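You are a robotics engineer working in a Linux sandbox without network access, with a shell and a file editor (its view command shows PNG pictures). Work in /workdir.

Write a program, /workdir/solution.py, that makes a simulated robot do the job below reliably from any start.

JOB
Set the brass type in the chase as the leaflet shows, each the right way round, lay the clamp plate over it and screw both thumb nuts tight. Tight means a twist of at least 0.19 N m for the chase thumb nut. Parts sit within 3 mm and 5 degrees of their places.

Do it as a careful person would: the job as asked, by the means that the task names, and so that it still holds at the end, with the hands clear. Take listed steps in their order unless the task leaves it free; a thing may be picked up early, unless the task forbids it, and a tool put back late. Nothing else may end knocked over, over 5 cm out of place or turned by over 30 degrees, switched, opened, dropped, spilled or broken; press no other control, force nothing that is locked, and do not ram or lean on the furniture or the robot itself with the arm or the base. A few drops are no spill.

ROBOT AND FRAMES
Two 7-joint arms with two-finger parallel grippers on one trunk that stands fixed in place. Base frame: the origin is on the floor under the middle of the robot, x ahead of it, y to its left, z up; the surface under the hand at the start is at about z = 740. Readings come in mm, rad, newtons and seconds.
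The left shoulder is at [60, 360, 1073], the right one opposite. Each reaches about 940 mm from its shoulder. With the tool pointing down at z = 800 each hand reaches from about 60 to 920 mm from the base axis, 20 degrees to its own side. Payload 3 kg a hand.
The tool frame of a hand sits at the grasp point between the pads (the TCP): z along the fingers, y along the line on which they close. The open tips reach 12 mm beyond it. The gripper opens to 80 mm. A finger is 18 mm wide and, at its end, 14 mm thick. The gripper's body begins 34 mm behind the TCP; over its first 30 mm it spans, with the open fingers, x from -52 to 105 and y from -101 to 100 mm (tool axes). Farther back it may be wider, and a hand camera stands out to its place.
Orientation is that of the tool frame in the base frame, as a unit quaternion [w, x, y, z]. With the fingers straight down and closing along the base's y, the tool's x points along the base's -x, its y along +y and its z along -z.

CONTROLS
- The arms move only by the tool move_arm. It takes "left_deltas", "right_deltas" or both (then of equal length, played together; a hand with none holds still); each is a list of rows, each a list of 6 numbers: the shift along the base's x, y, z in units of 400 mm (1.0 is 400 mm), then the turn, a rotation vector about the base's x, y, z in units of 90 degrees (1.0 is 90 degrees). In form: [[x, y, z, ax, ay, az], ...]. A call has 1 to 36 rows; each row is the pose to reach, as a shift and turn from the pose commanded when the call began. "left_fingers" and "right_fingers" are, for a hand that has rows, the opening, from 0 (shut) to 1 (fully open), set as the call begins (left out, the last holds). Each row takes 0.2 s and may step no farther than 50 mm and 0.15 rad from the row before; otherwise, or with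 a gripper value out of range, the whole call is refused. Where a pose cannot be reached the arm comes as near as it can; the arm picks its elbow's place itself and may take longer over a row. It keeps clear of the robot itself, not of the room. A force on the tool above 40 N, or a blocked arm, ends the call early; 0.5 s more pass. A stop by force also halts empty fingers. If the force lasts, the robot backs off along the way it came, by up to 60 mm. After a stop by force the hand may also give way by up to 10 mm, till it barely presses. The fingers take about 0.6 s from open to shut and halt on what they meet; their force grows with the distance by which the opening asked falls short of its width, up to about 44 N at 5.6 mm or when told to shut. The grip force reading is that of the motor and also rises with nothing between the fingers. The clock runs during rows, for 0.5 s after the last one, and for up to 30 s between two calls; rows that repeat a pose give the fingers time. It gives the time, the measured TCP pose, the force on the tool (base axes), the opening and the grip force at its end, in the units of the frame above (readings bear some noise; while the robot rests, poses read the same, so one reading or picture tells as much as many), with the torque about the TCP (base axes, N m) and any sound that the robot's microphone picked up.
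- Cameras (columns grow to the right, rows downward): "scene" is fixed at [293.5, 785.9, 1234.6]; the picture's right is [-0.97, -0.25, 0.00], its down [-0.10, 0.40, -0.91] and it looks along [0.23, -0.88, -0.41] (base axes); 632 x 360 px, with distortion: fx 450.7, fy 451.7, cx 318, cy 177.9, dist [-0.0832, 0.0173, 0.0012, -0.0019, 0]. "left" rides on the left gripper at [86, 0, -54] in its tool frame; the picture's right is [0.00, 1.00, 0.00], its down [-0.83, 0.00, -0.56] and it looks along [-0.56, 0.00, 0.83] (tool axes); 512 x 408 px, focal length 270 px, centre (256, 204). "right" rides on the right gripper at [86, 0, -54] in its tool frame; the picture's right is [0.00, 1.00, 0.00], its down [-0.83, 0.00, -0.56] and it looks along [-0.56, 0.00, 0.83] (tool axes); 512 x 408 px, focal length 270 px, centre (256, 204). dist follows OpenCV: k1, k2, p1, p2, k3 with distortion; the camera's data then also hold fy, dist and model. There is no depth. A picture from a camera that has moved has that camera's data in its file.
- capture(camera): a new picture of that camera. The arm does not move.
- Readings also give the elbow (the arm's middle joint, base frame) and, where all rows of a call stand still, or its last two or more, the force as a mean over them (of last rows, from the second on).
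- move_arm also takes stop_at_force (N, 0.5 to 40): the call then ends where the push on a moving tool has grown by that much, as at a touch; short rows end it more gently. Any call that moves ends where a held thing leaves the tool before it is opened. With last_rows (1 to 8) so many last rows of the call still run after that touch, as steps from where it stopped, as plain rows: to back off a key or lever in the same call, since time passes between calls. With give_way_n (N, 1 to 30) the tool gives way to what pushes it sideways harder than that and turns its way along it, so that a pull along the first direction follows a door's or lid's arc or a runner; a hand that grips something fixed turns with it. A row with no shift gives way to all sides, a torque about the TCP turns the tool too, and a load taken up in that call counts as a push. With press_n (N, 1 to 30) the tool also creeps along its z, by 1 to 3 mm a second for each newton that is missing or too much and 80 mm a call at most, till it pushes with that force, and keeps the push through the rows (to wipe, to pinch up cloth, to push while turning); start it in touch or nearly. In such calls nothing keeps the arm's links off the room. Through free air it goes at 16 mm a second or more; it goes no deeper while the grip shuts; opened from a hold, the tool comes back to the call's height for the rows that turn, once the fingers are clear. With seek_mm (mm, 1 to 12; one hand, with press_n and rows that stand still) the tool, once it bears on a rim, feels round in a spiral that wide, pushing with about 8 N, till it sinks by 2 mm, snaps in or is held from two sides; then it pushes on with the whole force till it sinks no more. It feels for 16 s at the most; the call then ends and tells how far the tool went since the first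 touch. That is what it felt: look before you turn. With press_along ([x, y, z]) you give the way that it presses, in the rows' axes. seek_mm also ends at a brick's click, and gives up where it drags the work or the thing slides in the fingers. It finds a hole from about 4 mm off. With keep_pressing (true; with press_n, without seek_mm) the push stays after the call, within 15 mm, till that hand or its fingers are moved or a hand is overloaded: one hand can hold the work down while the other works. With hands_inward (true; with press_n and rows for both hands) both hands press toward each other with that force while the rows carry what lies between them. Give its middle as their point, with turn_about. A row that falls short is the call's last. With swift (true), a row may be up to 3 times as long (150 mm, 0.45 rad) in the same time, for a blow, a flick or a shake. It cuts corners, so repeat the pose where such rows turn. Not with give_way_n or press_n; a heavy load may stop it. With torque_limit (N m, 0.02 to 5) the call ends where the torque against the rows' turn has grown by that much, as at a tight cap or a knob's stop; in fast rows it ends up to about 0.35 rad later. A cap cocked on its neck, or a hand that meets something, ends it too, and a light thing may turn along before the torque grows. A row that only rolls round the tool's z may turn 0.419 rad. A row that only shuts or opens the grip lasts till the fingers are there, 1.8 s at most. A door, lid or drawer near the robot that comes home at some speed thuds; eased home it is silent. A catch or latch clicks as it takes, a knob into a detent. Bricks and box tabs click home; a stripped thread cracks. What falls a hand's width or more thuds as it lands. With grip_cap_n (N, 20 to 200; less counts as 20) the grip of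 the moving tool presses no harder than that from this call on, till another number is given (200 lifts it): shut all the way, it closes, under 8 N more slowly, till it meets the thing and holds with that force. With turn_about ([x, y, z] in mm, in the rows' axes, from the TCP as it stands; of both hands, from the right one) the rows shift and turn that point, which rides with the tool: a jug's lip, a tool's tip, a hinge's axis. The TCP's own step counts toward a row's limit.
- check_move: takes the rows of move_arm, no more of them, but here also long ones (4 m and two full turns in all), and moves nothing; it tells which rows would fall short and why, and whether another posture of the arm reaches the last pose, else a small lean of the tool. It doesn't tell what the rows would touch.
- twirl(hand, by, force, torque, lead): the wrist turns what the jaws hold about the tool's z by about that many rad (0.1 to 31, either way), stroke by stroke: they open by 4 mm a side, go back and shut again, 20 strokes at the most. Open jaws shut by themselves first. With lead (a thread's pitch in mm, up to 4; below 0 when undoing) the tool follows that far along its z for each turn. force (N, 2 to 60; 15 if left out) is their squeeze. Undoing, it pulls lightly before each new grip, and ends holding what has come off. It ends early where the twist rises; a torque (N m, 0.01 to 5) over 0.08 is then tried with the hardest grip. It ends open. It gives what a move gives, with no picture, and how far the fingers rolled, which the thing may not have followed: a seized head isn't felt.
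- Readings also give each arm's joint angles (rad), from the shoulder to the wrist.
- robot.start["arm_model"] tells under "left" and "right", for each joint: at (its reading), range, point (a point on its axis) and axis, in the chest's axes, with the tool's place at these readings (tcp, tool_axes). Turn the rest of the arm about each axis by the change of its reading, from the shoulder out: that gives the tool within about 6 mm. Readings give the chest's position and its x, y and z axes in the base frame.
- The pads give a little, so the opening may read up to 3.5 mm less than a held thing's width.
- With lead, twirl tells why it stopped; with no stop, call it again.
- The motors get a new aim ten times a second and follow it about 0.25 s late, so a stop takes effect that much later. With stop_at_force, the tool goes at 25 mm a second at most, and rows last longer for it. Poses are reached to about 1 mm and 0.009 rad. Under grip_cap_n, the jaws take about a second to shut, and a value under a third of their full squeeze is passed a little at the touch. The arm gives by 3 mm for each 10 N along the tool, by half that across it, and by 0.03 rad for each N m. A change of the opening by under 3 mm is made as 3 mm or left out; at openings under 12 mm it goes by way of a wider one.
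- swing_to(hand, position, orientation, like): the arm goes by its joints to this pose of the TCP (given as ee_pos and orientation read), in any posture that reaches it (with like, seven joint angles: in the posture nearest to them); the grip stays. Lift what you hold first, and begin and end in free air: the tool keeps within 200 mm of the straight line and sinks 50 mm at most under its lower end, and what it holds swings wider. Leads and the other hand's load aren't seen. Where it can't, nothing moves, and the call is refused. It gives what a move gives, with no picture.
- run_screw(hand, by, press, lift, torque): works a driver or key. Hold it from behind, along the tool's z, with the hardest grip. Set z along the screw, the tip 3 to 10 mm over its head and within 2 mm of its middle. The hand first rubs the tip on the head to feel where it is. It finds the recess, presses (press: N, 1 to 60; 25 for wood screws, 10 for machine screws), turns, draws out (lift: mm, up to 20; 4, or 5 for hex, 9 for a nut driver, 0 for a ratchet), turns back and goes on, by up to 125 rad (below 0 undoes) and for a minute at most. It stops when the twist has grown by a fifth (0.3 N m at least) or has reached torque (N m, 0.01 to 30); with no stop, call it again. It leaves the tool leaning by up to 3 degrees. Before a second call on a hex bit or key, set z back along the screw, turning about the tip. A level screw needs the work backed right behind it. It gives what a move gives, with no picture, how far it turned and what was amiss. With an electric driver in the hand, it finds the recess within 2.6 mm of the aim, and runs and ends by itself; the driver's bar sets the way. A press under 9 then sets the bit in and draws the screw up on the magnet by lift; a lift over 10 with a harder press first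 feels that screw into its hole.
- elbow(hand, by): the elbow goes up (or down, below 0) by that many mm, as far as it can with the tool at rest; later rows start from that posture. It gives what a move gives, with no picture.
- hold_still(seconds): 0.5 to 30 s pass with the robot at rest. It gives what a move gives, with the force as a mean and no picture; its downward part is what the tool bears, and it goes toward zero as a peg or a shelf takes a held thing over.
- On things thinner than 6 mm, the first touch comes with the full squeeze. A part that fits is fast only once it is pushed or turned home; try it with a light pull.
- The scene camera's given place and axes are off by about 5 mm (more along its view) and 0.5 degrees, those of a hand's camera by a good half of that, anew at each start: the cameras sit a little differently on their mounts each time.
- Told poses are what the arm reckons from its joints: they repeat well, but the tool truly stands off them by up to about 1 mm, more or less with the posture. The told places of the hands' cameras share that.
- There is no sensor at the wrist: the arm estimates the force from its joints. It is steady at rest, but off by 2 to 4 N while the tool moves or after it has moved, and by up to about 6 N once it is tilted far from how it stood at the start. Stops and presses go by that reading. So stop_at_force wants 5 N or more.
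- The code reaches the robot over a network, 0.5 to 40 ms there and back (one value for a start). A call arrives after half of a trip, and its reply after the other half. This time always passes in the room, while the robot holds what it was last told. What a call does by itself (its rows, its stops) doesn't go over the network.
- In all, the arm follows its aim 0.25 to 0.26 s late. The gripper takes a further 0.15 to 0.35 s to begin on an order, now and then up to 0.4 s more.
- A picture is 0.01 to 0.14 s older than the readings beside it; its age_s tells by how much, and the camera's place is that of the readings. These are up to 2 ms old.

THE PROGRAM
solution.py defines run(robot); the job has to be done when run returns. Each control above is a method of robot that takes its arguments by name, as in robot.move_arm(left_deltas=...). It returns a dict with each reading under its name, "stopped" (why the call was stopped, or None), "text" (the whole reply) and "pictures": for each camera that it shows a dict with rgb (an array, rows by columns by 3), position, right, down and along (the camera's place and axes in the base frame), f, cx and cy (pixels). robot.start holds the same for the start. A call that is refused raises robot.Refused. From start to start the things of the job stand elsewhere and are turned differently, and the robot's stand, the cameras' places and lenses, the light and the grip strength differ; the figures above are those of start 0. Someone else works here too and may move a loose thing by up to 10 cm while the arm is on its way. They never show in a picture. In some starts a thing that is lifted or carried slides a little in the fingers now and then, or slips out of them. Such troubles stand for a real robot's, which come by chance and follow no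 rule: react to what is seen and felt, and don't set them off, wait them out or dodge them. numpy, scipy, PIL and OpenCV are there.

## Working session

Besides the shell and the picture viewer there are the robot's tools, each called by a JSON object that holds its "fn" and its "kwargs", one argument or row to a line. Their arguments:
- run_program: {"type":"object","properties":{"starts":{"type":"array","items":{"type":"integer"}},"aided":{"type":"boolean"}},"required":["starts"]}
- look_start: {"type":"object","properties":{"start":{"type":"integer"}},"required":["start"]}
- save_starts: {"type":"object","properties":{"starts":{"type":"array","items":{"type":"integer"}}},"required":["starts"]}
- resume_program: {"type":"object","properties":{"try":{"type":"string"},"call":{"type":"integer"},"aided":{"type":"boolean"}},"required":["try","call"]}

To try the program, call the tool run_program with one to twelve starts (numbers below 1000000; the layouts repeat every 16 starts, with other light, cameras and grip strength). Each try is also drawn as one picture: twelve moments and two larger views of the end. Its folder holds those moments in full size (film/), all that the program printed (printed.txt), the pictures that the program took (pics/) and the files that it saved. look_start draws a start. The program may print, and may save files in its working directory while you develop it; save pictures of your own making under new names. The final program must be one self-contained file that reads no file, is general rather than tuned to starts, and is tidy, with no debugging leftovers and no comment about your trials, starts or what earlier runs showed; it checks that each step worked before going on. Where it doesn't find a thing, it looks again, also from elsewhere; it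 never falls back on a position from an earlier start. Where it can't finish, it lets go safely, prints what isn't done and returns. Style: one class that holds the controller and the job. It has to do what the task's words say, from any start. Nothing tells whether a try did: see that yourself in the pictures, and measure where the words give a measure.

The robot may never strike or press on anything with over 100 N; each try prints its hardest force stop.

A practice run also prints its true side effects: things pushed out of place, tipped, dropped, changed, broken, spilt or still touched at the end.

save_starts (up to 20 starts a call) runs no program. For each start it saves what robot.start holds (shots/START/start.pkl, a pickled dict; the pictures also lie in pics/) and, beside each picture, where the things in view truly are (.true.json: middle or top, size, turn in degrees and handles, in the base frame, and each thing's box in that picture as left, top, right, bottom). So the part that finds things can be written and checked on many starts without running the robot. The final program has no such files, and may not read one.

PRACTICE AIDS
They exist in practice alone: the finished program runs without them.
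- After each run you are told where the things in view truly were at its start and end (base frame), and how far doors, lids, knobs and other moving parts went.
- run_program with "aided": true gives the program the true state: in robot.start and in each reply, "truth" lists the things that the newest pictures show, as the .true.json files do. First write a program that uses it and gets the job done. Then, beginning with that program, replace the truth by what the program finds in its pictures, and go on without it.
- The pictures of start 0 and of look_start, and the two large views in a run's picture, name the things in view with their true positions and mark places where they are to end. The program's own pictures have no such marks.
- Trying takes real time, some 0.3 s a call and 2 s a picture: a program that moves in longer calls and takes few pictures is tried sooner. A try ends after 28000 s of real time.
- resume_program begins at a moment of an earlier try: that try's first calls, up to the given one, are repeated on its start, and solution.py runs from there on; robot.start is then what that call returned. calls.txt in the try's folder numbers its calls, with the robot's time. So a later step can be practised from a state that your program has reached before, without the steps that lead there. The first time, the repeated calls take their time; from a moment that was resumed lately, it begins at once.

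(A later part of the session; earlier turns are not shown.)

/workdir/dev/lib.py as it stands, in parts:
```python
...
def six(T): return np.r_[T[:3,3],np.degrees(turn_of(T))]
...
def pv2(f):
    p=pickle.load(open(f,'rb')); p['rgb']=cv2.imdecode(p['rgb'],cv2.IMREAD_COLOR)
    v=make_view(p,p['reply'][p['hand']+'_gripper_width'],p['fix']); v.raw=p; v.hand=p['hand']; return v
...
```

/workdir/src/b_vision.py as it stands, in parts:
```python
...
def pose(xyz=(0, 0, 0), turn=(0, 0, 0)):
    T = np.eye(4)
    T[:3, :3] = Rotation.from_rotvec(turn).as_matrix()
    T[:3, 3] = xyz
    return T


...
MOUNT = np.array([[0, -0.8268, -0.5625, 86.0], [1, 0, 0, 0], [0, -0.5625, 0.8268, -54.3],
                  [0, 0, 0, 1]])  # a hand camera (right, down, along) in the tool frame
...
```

View /workdir/o.png

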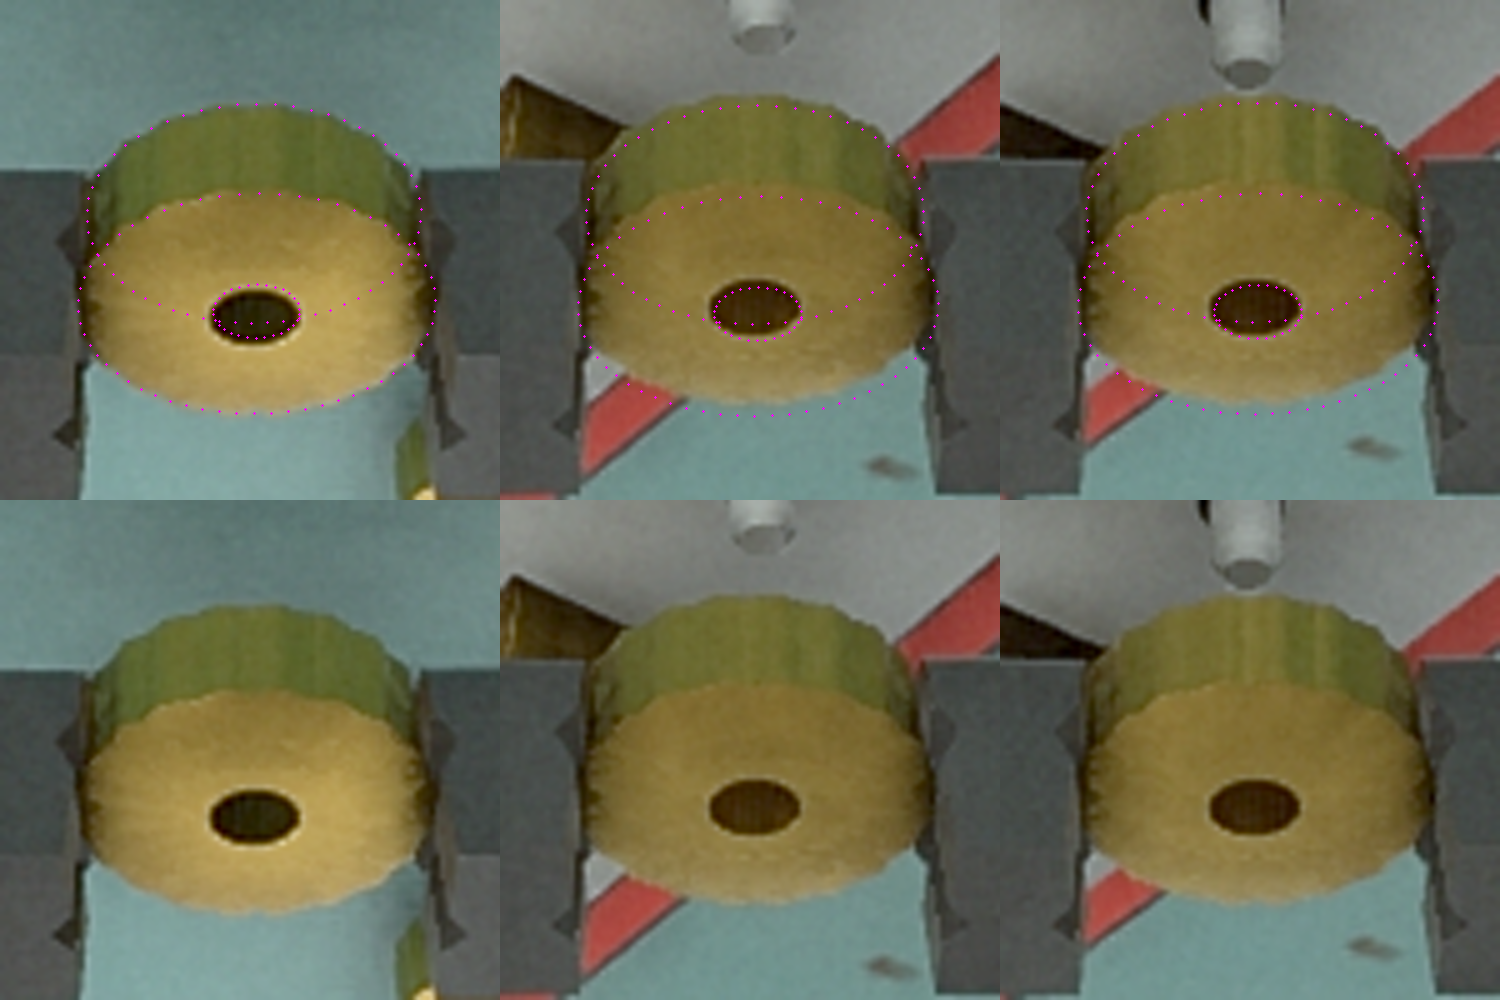

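```bash
cd /workdir; cat > dev/c1.py <<'EOF'
exec(open('/workdir/dev/lib.py').read())
for n in list(range(56,72)):
    v=pv2(f'runs/016_start1/v{n:03d}.pkl'); p=v.raw; h=p['hand']; r=p['reply']
    w,*xyz=r[h+'_orientation']; T=pose(r[h+'_ee_pos'],Rotation.from_quat([*xyz,w]).as_rotvec())
    print(n,h,six(inv(T)@v.told@inv(MOUNT)),r[h+'_orientation'],p['along'],p['position'],p['age_s'], six(inv(p['tool'])@v.told@inv(MOUNT))[:3])
EOF
python3 dev/c1.py
```

```text
56 left [ 0.08  0.26  0.17  0.03  0.06 -0.07] [0.0, 0.708, 0.706, -0.001] [-0.   -0.56 -0.83] [709.1 227.3 892. ] 0.053 [-0.15 -0.61  0.12]
57 left [ 0.01  0.55  0.22  0.05  0.09 -0.08] [0.0, 0.708, 0.706, -0.001] [-0.   -0.56 -0.83] [710.7 225.8 847.8] 0.029 [-0.07  0.29  0.05]
58 left [ 0.09  0.45  0.09  0.04  0.07 -0.05] [0.0, 0.705, 0.709, -0.001] [ 0.   -0.56 -0.83] [709.8 226.5 837. ] 0.03 [ 0.08 -0.1  -0.13]
59 left [ 0.28  0.28  0.07  0.04  0.06 -0.07] [0.0, 0.705, 0.709, -0.001] [ 0.   -0.56 -0.83] [590.  186.5 847.2] 0.036 [ 0.19 -0.17 -0.01]
60 left [ 0.19  0.44  0.09  0.05  0.08 -0.05] [0.0, 0.705, 0.709, -0.001] [ 0.   -0.56 -0.83] [590.  186.4 846.2] 0.03 [-0.09  0.17  0.02]
61 left [ 0.29  0.37  0.28  0.05  0.07 -0.07] [0.0, 0.705, 0.709, -0.001] [ 0.   -0.56 -0.83] [590.2 186.2 864.8] 0.035 [ 0.09 -0.07  0.18]
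62 right [ 0.87 -0.32 -0.16 -0.09  0.07  0.02] [0.001, -0.501, 0.866, -0.001] [ 0.28  0.49 -0.83] [ 573.4 -190.3  878.9] 0.03 [-0.25 -0.29  0.12]
63 right [ 1.2  -0.11 -0.06 -0.12  0.07  0.01] [0.001, -0.501, 0.866, -0.001] [ 0.28  0.49 -0.83] [ 573.2 -193.   835.7] 0.043 [0.33 0.21 0.11]
64 right [ 1.22 -0.31 -0.71 -0.08  0.    0.  ] [0.0, -0.501, 0.866, -0.001] [ 0.28  0.49 -0.83] [ 572.  -193.3  825. ] 0.054 [ 0.02 -0.2  -0.65]
65 right [ 0.84  0.74 -0.36  0.02 -0.03 -0.07] [-0.002, 0.891, -0.455, -0.001] [-0.33  0.46 -0.82] [641.1 -47.7 853.2] 0.045 [ 0.07 -0.24  0.36]
66 right [ 0.77  0.5  -0.14  0.   -0.07  0.01] [-0.014, 0.893, -0.449, -0.028] [-0.37  0.49 -0.79] [641.8 -49.3 841.3] 0.03 [-0.05 -0.25  0.26]
67 right [ 0.59  0.47 -0.46 -0.05 -0.02 -0.06] [-0.016, 0.892, -0.452, -0.027] [-0.36  0.5  -0.79] [642.2 -49.9 841.1] 0.027 [-0.18 -0.03 -0.32]
68 right [ 0.58  0.76 -0.42 -0.04 -0.04 -0.01] [-0.013, 0.891, -0.452, -0.025] [-0.36  0.49 -0.79] [640.7 -49.7 841. ] 0.046 [-0.02  0.29  0.04]
69 right [ 0.68  0.57 -0.52 -0.05 -0.09 -0.05] [-0.012, 0.89, -0.455, -0.025] [-0.36  0.49 -0.79] [641.2 -48.9 841. ] 0.04 [ 0.1  -0.19 -0.1 ]
70 right [ 0.84  0.72 -0.39 -0.   -0.06 -0.  ] [-0.012, 0.892, -0.451, -0.025] [-0.36  0.49 -0.79] [641.2 -50.1 841.4] 0.038 [0.17 0.15 0.14]
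71 right [ 0.71  0.66 -0.38 -0.01 -0.05  0.08] [-0.025, 0.89, -0.452, -0.048] [-0.38  0.53 -0.76] [642.6 -49.9 835.5] 0.042 [-0.11 -0.06  0.05]
```

```bash
cd /workdir && cat src/a_head.py && cat src/b_vision.py
```

```text
"""Set the brass type in the chase, lay the clamp plate over it and screw both thumb nuts tight.

Lengths are in mm, angles in rad, and poses are 4 x 4 matrices. A part's frame lies in the middle
of its underside, with x along the row of type, y away from the chase's red stripe and z up.
"""
from itertools import product
from types import SimpleNamespace

import cv2
import numpy as np
from numpy.linalg import inv, norm
from scipy.spatial.transform import Rotation

# The parts. ROW is the leaflet's order, from the chase's +x end on, with every face upright.
ROW = ("sprig", "T", "E", "A", "tea")
WIDTH = {"sprig": 25.8, "T": 18.8, "E": 16.8, "A": 20.8, "tea": 23.8, "N": 22.4, "S": 15.0}
FACE = 23.1  # height of a piece of type
FLOOR, WALL, POCKET = 10.0, 14.5, 54.6  # the chase's pocket: floor, top of its wall, half length
SEAT, STUD, STUD_TIP = 15.8, 78.0, 29.0  # underside of the clamped plate; place and top of a stud
LEAD = 1.0  # of the studs' thread
TIGHT = 0.19  # N m
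TABLE = 740.0  # roughly; each hand measures it on the chase

# The faces of the type as seen from above: outlines in tenths of a mm, parted by ";".
GLYPHS = {
    "sprig": """
        -110,72 -111,69 -75,22 -7,14 -5,-24 -8,-26 -36,6 -107,18 -112,17 -112,14 -76,-34 -8,-41 -6,-44
        -6,-89 -4,-92 6,-91 7,-67 10,-64 73,-58 77,-56 112,-13 112,-8 107,-6 41,-16 33,-19 8,-47 7,-13
        10,-10 77,-2 109,39 112,47 70,43 36,37 11,8 8,7 8,36 23,57 24,65 5,92 -4,91 -24,65 -24,60 -6,37
        -7,30 -10,31 -37,62""",
    "T": """
        -72,93 -75,87 -78,31 -74,27 -68,27 -63,30 -54,54 -40,72 -22,78 -18,78 -16,74 -16,-67 -23,-76
        -48,-80 -52,-85 -50,-91 -46,-94 50,-93 52,-88 50,-80 24,-76 19,-73 16,-67 16,75 18,78 24,78
        42,72 54,56 64,30 74,27 78,31 74,91 70,94""",
    "E": """
        -54,92 -58,42 -54,38 -46,38 -40,59 -29,74 -8,80 14,80 16,78 17,11 15,8 -4,7 -11,10 -20,18 -24,40
        -33,40 -36,35 -34,-38 -30,-40 -25,-38 -21,-22 -12,-8 0,-6 15,-6 17,-10 16,-64 13,-76 8,-79
        -11,-80 -30,-76 -40,-70 -48,-58 -56,-29 -66,-27 -68,-37 -64,-92 66,-92 68,-89 66,-82 47,-76
        42,-66 41,22 43,70 50,78 66,81 68,84 68,91 31,94""",
    "A": """
        6,43 12,35 28,-10 28,-14 24,-16 -11,-16 -15,-13 ; -6,93 -13,80 -65,-68 -72,-77 -86,-80 -89,-85
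        -88,-91 -84,-94 -18,-94 -14,-90 -14,-82 -17,-80 -30,-77 -34,-71 -33,-61 -22,-34 -18,-31 31,-31
        36,-34 40,-45 43,-65 38,-74 21,-81 20,-91 24,-93 85,-93 89,-88 88,-80 72,-74 59,-57 6,89 2,94""",
    "tea": """
        16,7 20,8 38,-6 29,-8 18,-6 15,-2 ; -14,6 -14,-2 -18,-6 -37,-7 -42,-4 -22,9 -18,10 ; 98,71 92,75
        58,75 54,80 54,90 49,94 28,92 25,88 25,78 22,75 -19,75 -22,78 -23,89 -26,93 -48,94 -52,90 -53,78
        -56,75 -94,74 -98,70 -98,55 -95,50 -56,50 -53,46 -50,34 -41,30 -54,20 -97,5 -104,0 -103,-6
        -92,-19 -88,-21 -76,-20 -70,-31 -54,-34 -57,-38 -86,-63 -90,-68 -88,-76 -75,-86 -68,-85 -50,-68
        -23,-48 -21,-44 -22,-34 -19,-33 -14,-38 -15,-78 -10,-87 0,-93 31,-94 36,-87 40,-74 36,-70 19,-68
        15,-64 15,-36 21,-32 26,-34 28,-45 36,-56 62,-80 72,-86 80,-86 86,-82 94,-74 92,-66 66,-46
        58,-34 62,-32 72,-32 78,-21 88,-22 93,-20 102,-9 103,-2 97,3 56,18 45,26 42,30 54,34 54,44 58,49
        90,48 98,50 100,56""",
    "N": """
        -95,91 -95,81 -77,78 -66,70 -66,-88 -64,-92 -50,-93 -43,-84 49,68 53,64 52,-67 44,-75 21,-78
        18,-81 18,-88 23,-92 95,-89 96,-82 94,-78 72,-74 68,-70 66,-64 66,66 68,72 74,78 94,80 96,84
        94,92 29,92 -49,-35 -53,-32 -53,65 -51,72 -46,77 -27,80 -25,84 -25,90 -29,94 -86,93""",
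    "S": """
        -50,92 -52,89 -52,44 -49,33 -42,33 -38,35 -30,59 -22,70 -2,79 12,79 22,74 29,64 30,49 27,39
        19,29 0,19 -34,5 -52,-12 -60,-32 -58,-58 -52,-72 -38,-86 -16,-94 12,-93 37,-84 42,-85 49,-93
        56,-92 60,-88 59,-28 55,-23 50,-23 44,-26 42,-42 36,-58 26,-70 14,-77 -8,-79 -16,-76 -26,-67
        -32,-54 -30,-39 -22,-27 -6,-16 30,-1 38,4 48,17 56,37 55,56 50,71 39,84 30,90 18,94 -8,93 -30,84
        -36,85 -42,92""",
}


# ---------------------------------------------------------------------------------- geometry

def pose(xyz=(0, 0, 0), turn=(0, 0, 0)):
    T = np.eye(4)
    T[:3, :3] = Rotation.from_rotvec(turn).as_matrix()
    T[:3, 3] = xyz
    return T


def flat(x=0.0, y=0.0, z=0.0, yaw=0.0):
    return pose((x, y, z), (0, 0, yaw))


def upright(x=0.0, y=0.0, z=0.0, yaw=0.0, pitch=0.0):
    """A tool pose with the fingers down; a pitch above 0 swings them away from the camera."""
    return flat(x, y, z, yaw) @ pose(turn=(0, np.pi - pitch, 0))


def raised(T, by):
    return flat(z=by) @ T


def yaw_of(T):
    return np.arctan2(-T[0, 1], T[1, 1])


def tilt_of(T):
    return np.arccos(np.clip(T[2, 2], -1, 1))


def turn_of(T):
    return Rotation.from_matrix(T[:3, :3]).as_rotvec()


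def wrap(angle):
    return (angle + np.pi) % (2 * np.pi) - np.pi


def apart(A, B):
    return norm(A[:2, 3] - B[:2, 3])


def carry(T, points):
    return np.asarray(points, float) @ T[:3, :3].T + T[:3, 3]


def corners(box):
    return np.array(list(product(box[0:2], box[2:4], box[4:6])), float)


def grid(x0, x1, y0, y1, step, z=0.0):
    x, y = np.meshgrid(np.linspace(x0, x1, round((x1 - x0) / step) + 1),
                       np.linspace(y0, y1, round((y1 - y0) / step) + 1))
    return np.stack([x, y, np.full_like(x, z)], -1)


def fingers(opening):
    """The two fingers as boxes (x0, x1, y0, y1, z0, z1) in the tool frame."""
    w = opening / 2
    return [(-9, 9, w, w + 14, -9, 12), (-11, 11, w + 2, w + 28, -34, -9),
            (-9, 9, -w - 14, -w, -9, 12), (-11, 11, -w - 28, -w - 2, -34, -9)]


PALM = [(-52, 105, -101, 101, -64, -34), (-70, 125, -105, 105, -220, -64)]
MOUNT = np.array([[0, -0.8268, -0.5625, 86.0], [1, 0, 0, 0], [0, -0.5625, 0.8268, -54.3],
                  [0, 0, 0, 1]])  # a hand camera (right, down, along) in the tool frame
SHEET = pose((0, 0, 19.3), (np.radians(62), 0, 0))  # the leaflet's page, from its long red stripe
PAGE = (-310, 110, -18, 280, -2, 0)

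BOXES = {kind: [(-w / 2, w / 2, -15, 15, 0, 5.5), (-w / 2, w / 2, -11, 11, 5.5, FACE)]
         for kind, w in WIDTH.items()}
BOXES["nut"] = [(-12, 12, -12, 12, 0, 11)]
BOXES["plate"] = [(-96, 96, -24, 24, 0, 6)]
BOXES["rest"] = [(-70, 70, -30, 30, 0, 8), (-70, -58, -30, 30, 0, 18), (58, 70, -30, 30, 0, 18)]
BOXES["chase"] = [(-110, 110, -45, 45, 0, FLOOR), (-60, 60, -21, 21, 0, WALL),
                  (-90, 90, -16, 16, 0, 15.5), (75, 81, -3, 3, 0, STUD_TIP),
                  (-81, -75, -3, 3, 0, STUD_TIP)]
TOPS = {kind: np.vstack([grid(*box[:4], 4, box[5]).reshape(-1, 3) for box in boxes])
        for kind, boxes in BOXES.items()}
TOPS["leaflet"] = carry(SHEET, grid(*PAGE[:4], 8).reshape(-1, 3))


def gap(tool, boxes, points):
    """The least distance from boxes that ride on the tool to any of the points."""
    local = carry(inv(tool), points[norm(points - tool[:3, 3], axis=1) < 300])
    return min(norm(np.maximum(np.maximum(box[0::2] - local, local - box[1::2]), 0), axis=1)
               .min(initial=100.0) for box in boxes)


# ------------------------------------------------------------------------------- edge models
# An edge is a row: point (3), direction (3), way out of its face (3), change of colour that way
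# (3), whether the wall below must be seen (1) or hidden (-1), and the radius of its rounding.

DARKER, LESS_RED, LESS_BRASS = (-0.33, -0.34, -0.33), (-1, 0.7, 0.3), (-0.3, -0.3, 1)
LESS_GREY, LESS_BRIGHT = (-0.5, 0, -0.5), (-0.8, -0.2, 0)


def rim(x0, x1, y0, y1, z, change, wall=0, hollow=False, radius=0.0):
    rows = []
    ends = np.array([(x0, y0, z), (x1, y0, z), (x1, y1, z), (x0, y1, z)], float)
    ends = ends[::-1] if hollow else ends
    for a, b in zip(ends, np.roll(ends, -1, 0)):
        length = norm(b - a)
        d = (b - a) / length
        for s in np.linspace(1.5, length - 1.5, int(np.clip(length, 6, 20 + length / 3))):
            rows.append([*(a + s * d), *d, d[1], -d[0], 0, *change, wall, radius])
    return np.array(rows)


def ring(x, r, z, change, count, wall=0, hollow=False):
    a = np.arange(count) * 2 * np.pi / count
    s = -1 if hollow else 1
    return np.array([[x + r * u, r * v, z, -s * v, s * u, 0, s * u, s * v, 0, *change, wall, 0]
                     for u, v in zip(np.cos(a), np.sin(a))])


def moved(T, edges):
    turned = (edges[:, 3:9].reshape(-1, 3) @ T[:3, :3].T).reshape(-1, 6)
    return np.hstack([carry(T, edges[:, :3]), turned, edges[:, 9:]])


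def outline(box):
    """The edges at which a brass box's side faces stand out against what lies behind."""
    sides = []
    for k in range(4):
        T = flat(yaw=k * np.pi / 2) @ pose(turn=(np.pi / 2, 0, 0))
        local = carry(inv(T), corners(box))
        (x0, y0, _), (x1, y1, z) = local.min(0), local.max(0)
        sides.append(moved(T, rim(x0, x1, y0, y1, z, LESS_BRASS, wall=-1)))
    return np.vstack(sides)


def wheel(r, bottom, top):
    """The edges of a round brass thing."""
    lower = ring(0, r, bottom, LESS_BRASS, 60)
    lower[:, 6:9] = 0, 0, -1
    return np.vstack([lower, ring(0, r, top, LESS_BRIGHT, 60, wall=1),
                      ring(0, r, top, LESS_BRASS, 60, wall=-1)])


EDGES = {kind: outline(BOXES[kind][0]) for kind in WIDTH}
EDGES["nut"] = np.vstack([wheel(12.85, 3, 11), ring(0, 3.13, 11, LESS_BRIGHT, 30, hollow=True)])
EDGES["plate"] = np.vstack([rim(-96, 96, -24, 24, 6, LESS_GREY),
                            rim(-54.8, 54.8, -11.8, 11.8, 6, LESS_GREY, hollow=True)]
                           + [ring(x, 3.7, 6, LESS_GREY, 20, hollow=True) for x in (-STUD, STUD)])
EDGES["base"] = np.vstack([rim(-100.1, 100.1, -42.1, -33.9, 10.2, LESS_RED),
                           rim(-108.6, 108.6, -43.6, 43.6, 8.6, LESS_RED, wall=-1, radius=1.4)])
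EDGES["chase"] = np.vstack([EDGES["base"], rim(-60, 60, -21, 21, WALL, DARKER, wall=1),
                            rim(-POCKET, POCKET, -15.6, 15.6, WALL, DARKER, wall=1, hollow=True),
                            rim(66.1, 89.9, -15.9, 15.9, 15.5, DARKER, wall=1),
                            rim(-89.9, -66.1, -15.9, 15.9, 15.5, DARKER, wall=1)])
EDGES["leaflet"] = moved(SHEET, np.vstack([rim(*PAGE[:4], 0, LESS_BRIGHT),
                                           rim(-77.5, 77.5, -3.1, 3.1, 0, LESS_RED)]))
REACHES = {**dict.fromkeys(WIDTH, (2, 1.5)), "nut": (5, 3, 2), "plate": (6, 3, 2, 1.5)}  # pixels


def draw_face(outlines):
    """A face as a picture of 12 pixels a mm."""
    image = np.zeros((289, 337), np.uint8)
    parts = [np.array([point.split(",") for point in part.split()], float) * 1.2 + (168, 144)
             for part in outlines.split(";")]
    cv2.fillPoly(image, [(part * 16).round().astype(np.int32) for part in parts], 255, shift=4)
    return image.astype(np.float32) / 255


FACES = {kind: draw_face(outlines) for kind, outlines in GLYPHS.items()}


# ------------------------------------------------------------------------------------ vision

def make_view(picture, opening, fix):
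    """A hand camera's picture with its pose, even colours and masks of what is hidden in it."""
    told = np.eye(4)
    told[:3, :3] = Rotation.from_matrix(
        np.array([picture["right"], picture["down"], picture["along"]]).T).as_matrix()
    told[:3, 3] = picture["position"]
    rgb = picture["rgb"].astype(np.float32)
    colours = rgb[::4, ::4].reshape(-1, 3)
    r, g, b = colours.T
    teal = (g > 1.18 * r) & (b > 1.08 * r) & (g > 30)
    if teal.sum() > 300:
        rgb *= np.float32([80, 115, 110]) / np.median(colours[teal], 0)
    view = SimpleNamespace(told=told, eye=told @ fix, rgb=rgb, f=picture["f"],
                           centre=np.array([picture["cx"], picture["cy"]]) - 0.5,
                           free=np.zeros(rgb.shape[:2], np.uint8))
    view.free[4:-4, 4:-4] = 1
    view = without(view, told @ inv(MOUNT), fingers(opening))
    view.past_fingers = view.free
    return view


def pixels(view, points):
    """Where points, given in the camera's frame, lie in the picture."""
    return points[..., :2] / np.maximum(points[..., 2:], 1.0) * view.f + view.centre


def sample(image, at, how=cv2.INTER_LINEAR):
    at = np.atleast_3d(at[None] if at.ndim == 2 else at).astype(np.float32)
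    return cv2.remap(image, at[..., 0], at[..., 1], how)


def inside(mask, at):
    return sample(mask, at, cv2.INTER_NEAREST).reshape(at.shape[:-1]) > 0


def in_sight(view, T):
    point = (inv(view.eye) @ T)[None, :3, 3]
    return point[0, 2] > 20 and inside(view.free, pixels(view, point))[0]


def flatten(view, image, T, points):
    """The picture as it falls on points of the frame T."""
    return sample(image, pixels(view, carry(inv(view.eye) @ T, points)))


def without(view, T, boxes, margin=1.0):
    """The view with these boxes of the frame T masked out."""
    view = SimpleNamespace(**{**vars(view), "free": view.free.copy()})
    for box in boxes:
        grown = corners(np.add(box, (-margin, margin) * 3))
        lines = np.linspace(grown[:, None], grown[None], 12).reshape(-1, 3)
        points = carry(inv(view.eye) @ T, lines)
        if (points[:, 2] > 15).any():
            at = pixels(view, points[points[:, 2] > 15]).round().astype(np.int32)
            cv2.fillConvexPoly(view.free, cv2.convexHull(at), 0)
    return view


def find_edges(view, M, edges, reach):
    """Seek the edges of a thing at M (camera frame) within reach pixels of where they are due.

    Gives a function that tells, for another M, by how many pixels each edge is missed, and the
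    number of edges that should be seen.
    """
    P = carry(M, edges[:, :3])
    along, out = edges[:, 3:6] @ M[:3, :3].T, edges[:, 6:9] @ M[:3, :3].T
    across = np.cross(along, P)
    across /= norm(across, axis=1, keepdims=True)
    across *= np.where((across * out).sum(1, keepdims=True) < 0, -1, 1)
    P += across * edges[:, 13:]
    back = -P / norm(P, axis=1, keepdims=True)
    wall, facing = edges[:, 12], (back * out).sum(1)
    due = ((P[:, 2] > 20) & ((back * np.cross(out, along)).sum(1) > 0.15)
           & np.where(wall > 0, facing > 0.25, (wall == 0) | (facing < -0.08))
           & inside(view.free, pixels(view, P)))
    if not due.any():
        return lambda M: np.zeros(0), 0
    P, normal = P[due], across[due, :2] / norm(across[due, :2], axis=1, keepdims=True)
    at, steps = pixels(view, P), np.arange(-reach - 1, reach + 1.01, 0.25)
    line = at[:, None] + normal[:, None] * steps[:, None]
    aside = normal[:, None, ::-1] * (0.8, -0.8)
    colours = sum(sample(view.rgb, line + k * aside, cv2.INTER_CUBIC) for k in (-1, 0, 1)) / 3
    profile = (colours * edges[due, None, 9:12]).sum(2)
    slope = profile[:, 6:] - profile[:, :-6]
    k = slope[:, 1:-1].argmax(1) + 1
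    a, b, c = (slope[np.arange(len(k)), k + i] for i in (-1, 0, 1))
    offset = steps[k + 3] + 0.125 * (a - c) / np.minimum(a - 2 * b + c, -1e-6)
    found = (b > 4) & (b >= a) & (b >= c)
    own, at, normal = carry(inv(M), P[found]), (at + normal * offset[:, None])[found], normal[found]
    return lambda M: ((pixels(view, carry(M, own)) - at) * normal).sum(1), int(due.sum())


def stencil(kind, points, blur):
    return sample(cv2.GaussianBlur(FACES[kind], (0, 0), blur * 12), points[..., :2] * 12 + (168, 144))


def compare_face(view, M, kind):
    """A function that tells, for poses near M (camera frame), how the picture differs from a face."""
    points = grid(-14, 14, -12, 12, 0.4, FACE)
    at = pixels(view, carry(M, [(0, 0, FACE), (1, 0, FACE), (0, 1, FACE)]))
    spread = grid(-3.2, 3.2, -3.2, 3.2, 0.4)[..., :2] @ (at[1:] - at[0])
    lens = np.exp(-(spread ** 2).sum(-1) / (2 * 0.9 ** 2)).astype(np.float32)
    sharp = stencil(kind, points, 0.15)
    due = ((cv2.GaussianBlur(sharp, (0, 0), 3) > 0.1) & (abs(points[..., 1]) < 10.6)
           & (abs(points[..., 0]) < WIDTH[kind] / 2 - 0.4))
    seen = due & inside(view.past_fingers, pixels(view, carry(M, points)))
    if seen.sum() < 0.6 * due.sum():
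        return lambda M: np.full(1, 2.0)
    points, wanted = points[seen], cv2.filter2D(sharp, -1, lens)[seen]
    red = np.ascontiguousarray(view.rgb[..., 0])

    def even(values):
        return (values - values.mean()) / (values.std() + 1e-3)

    return lambda M: even(sample(red, pixels(view, carry(M, points)), cv2.INTER_CUBIC)[0]) - even(wanted)


def solve(misfit, x, sigma, rounds=3):
    """Least squares that shrugs off misfits well over 1; sigma is the spread expected of x."""
    steps = np.diag(np.where(sigma > 0.24, 0.1, 0.002))
    for _ in range(rounds):
        r = misfit(x)
        J = np.stack([(misfit(x + d) - misfit(x - d)) / (2 * d.sum()) for d in steps], 1) * sigma
        w = 1 / (1 + r ** 2)
        x = x - sigma * np.linalg.solve(J.T @ (J * w[:, None]) + np.eye(len(x)),
                                        J.T @ (w * r) + x / sigma)
    return x


def fit(view, kind, T, sigma, reaches=(2, 1.5)):
    """Refine the pose T of a thing by its edges and its face; sigma: 3 shifts and 3 turns.

    Gives the pose and a score up to 1: how like the face it is, or the share of its edges seen.
    """
    sigma = np.array(sigma, float)
    loose = np.flatnonzero(sigma)
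    middle = flat(z=15 if kind in WIDTH else 5)
    before, after = inv(view.eye) @ T @ middle, inv(middle)

    def place(x):
        change = np.zeros(6)
        change[loose] = x
        return before @ pose(change[:3], change[3:]) @ after

    x = np.zeros(len(loose))
    if kind in WIDTH:
        face = compare_face(view, place(x), kind)
        x = solve(lambda x: face(place(x)) / 1.2, x, sigma[loose], rounds=5)
    for reach in reaches:
        edges, due = find_edges(view, place(x), EDGES[kind], reach)
        face = compare_face(view, place(x), kind) if kind in WIDTH else lambda M: np.zeros(0)

        def misfit(x):
            M = place(x)
            return np.concatenate([edges(M) / (reach / 3), face(M) / 1.2])

        x = solve(misfit, x, sigma[loose])
    M = place(x)
    if kind in WIDTH:
        return view.eye @ M, 1 - np.mean(face(M) ** 2) / 2
    return view.eye @ M, (abs(edges(M)) < (1.4 if kind == "nut" else 0.8)).sum() / max(due, 30)


def calibrate(views, chase):
    """From views of the chase all round: how the camera sits on its mount, the chase, a score."""
    def place(x):
        C, fix = chase @ flat(*x[6:10]), pose(x[:3], x[3:6])
        return [inv(view.told @ fix @ pose(e[:3], e[3:])) @ C
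                for view, e in zip(views, x[10:].reshape(-1, 6))]

    sigma = np.array([2.5] * 3 + [0.006] * 3 + [5, 5, 5, 0.05]
                     + ([0.25] * 3 + [0.0007] * 3) * len(views))
    x = np.zeros(len(sigma))
    for reach in (14, 8, 4, 3, 2, 1.5):
        model = EDGES["base" if reach > 3 else "chase"]
        found = [find_edges(view, M, model, reach) for view, M in zip(views, place(x))]

        def misses(x):
            return np.concatenate([edges(M) for (edges, _), M in zip(found, place(x))])

        x = solve(lambda x: misses(x) / (reach / 3), x, sigma)
    score = (abs(misses(x)) < 0.8).sum() / max(sum(due for _, due in found), 100)
    return pose(x[:3], x[3:6]), chase @ flat(*x[6:10]), score


def make_template(kind):
    """What a thing's top looks like, as a picture, its mm per pixel and its height."""
    if kind in WIDTH:
        half = (WIDTH[kind] / 2 - 0.5) // 0.75 * 0.75
        return stencil(kind, grid(-half, half, -10.5, 10.5, 0.75), 0.7), 0.75, FACE
    if kind == "nut":
        r = norm(grid(-15, 15, -15, 15, 0.75), axis=2)
        return cv2.GaussianBlur(np.float32((r < 13) & (r > 3.1)), (0, 0), 1.2), 0.75, 11
    x, y, _ = np.moveaxis(abs(grid(-105, 105, -33, 33, 3)), 2, 0)
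    frame = (x < 96) & (y < 24) & ((x > 55) | (y > 12))
    return cv2.GaussianBlur(np.float32(frame), (0, 0), 0.8), 3, 6


TEMPLATES = {kind: make_template(kind) for kind in (*WIDTH, "nut", "plate")}


def match(view, kind, poses, reach):
    """The best place for a thing's top within reach mm of these poses, and its likeness."""
    template, step, top = TEMPLATES[kind]
    n = round(reach / step)
    y, x = (np.array(template.shape) // 2 + n) * step
    points = grid(-x, x, -y, y, step, top)
    image = view.rgb[..., ::2].min(2) if kind == "plate" else view.rgb[..., 0]
    image = np.where(view.past_fingers, image, np.float32(70))
    best = poses[0], -1.0
    for T in poses:
        scores = cv2.matchTemplate(flatten(view, image, T, points), template, cv2.TM_CCOEFF_NORMED)
        _, score, _, (i, j) = cv2.minMaxLoc(scores)
        if score > best[1]:
            best = T @ flat((i - n) * step, (j - n) * step), score
    return best


def all_round(T, step, span=360):
    return [T @ flat(yaw=yaw) for yaw in np.radians(np.arange(0, span, step))]


WORKSPACE = grid(200, 1100, -650, 650, 2)


def red_stripes(view, z, length):
    """Both poses, on the plane z, of each red stripe that has about this length there."""
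    r, g, b = np.moveaxis(view.rgb, 2, 0)
    red = np.float32((r > 1.9 * g) & (r > 1.9 * b) & (r > 50)) * view.free
    mask = np.uint8(flatten(view, red, flat(z=z), WORKSPACE) > 0.4)
    for contour in cv2.findContours(mask, cv2.RETR_EXTERNAL, cv2.CHAIN_APPROX_SIMPLE)[0]:
        middle, size, angle = cv2.minAreaRect(contour)
        if abs(2 * max(size) / length - 1) < 0.09 and 2 * min(size) < 25:
            x, y = WORKSPACE[0, 0, :2] + 2 * np.array(middle)
            yield from all_round(flat(x, y, z, np.radians(angle + 90 * (size[1] > size[0]))), 180)


def brass_spots(view, z):
    """The places on the plane z where something small and brassy is seen."""
    r, g, b = np.moveaxis(view.rgb, 2, 0)
    brass = np.clip((np.minimum(r, g) - b) / (g + 20), 0, 0.4) * view.free
    near = cv2.GaussianBlur(flatten(view, brass, flat(z=z), WORKSPACE), (0, 0), 3)
    peaks = ((near >= cv2.dilate(near, np.ones((9, 9), np.uint8))) & (near > 0.12)
             & (near > 1.5 * cv2.GaussianBlur(near, (0, 0), 9)))
    return WORKSPACE[peaks][:, :2]


def name_brass(view, T):
    """Which piece of type or nut stands near T: its kind, pose and score."""
    nut, likeness = match(view, "nut", [T], 10)
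    if likeness > 0.7:
        nut, score = fit(view, "nut", nut, (2, 2, 0, 0, 0, 0), (3, 2))
        if score > 0.75:
            return "nut", nut, (likeness + score) / 2
    turns = all_round(T, 10)
    rough = sorted(((kind, *match(view, kind, turns, 9)) for kind in WIDTH), key=lambda m: -m[2])
    fitted = [(kind, *fit(view, kind, guess, (2, 2, 0, 0, 0, 0.15), (1.5,)))
              for kind, guess, _ in rough[:3]]
    return max(fitted, key=lambda f: f[2])
```

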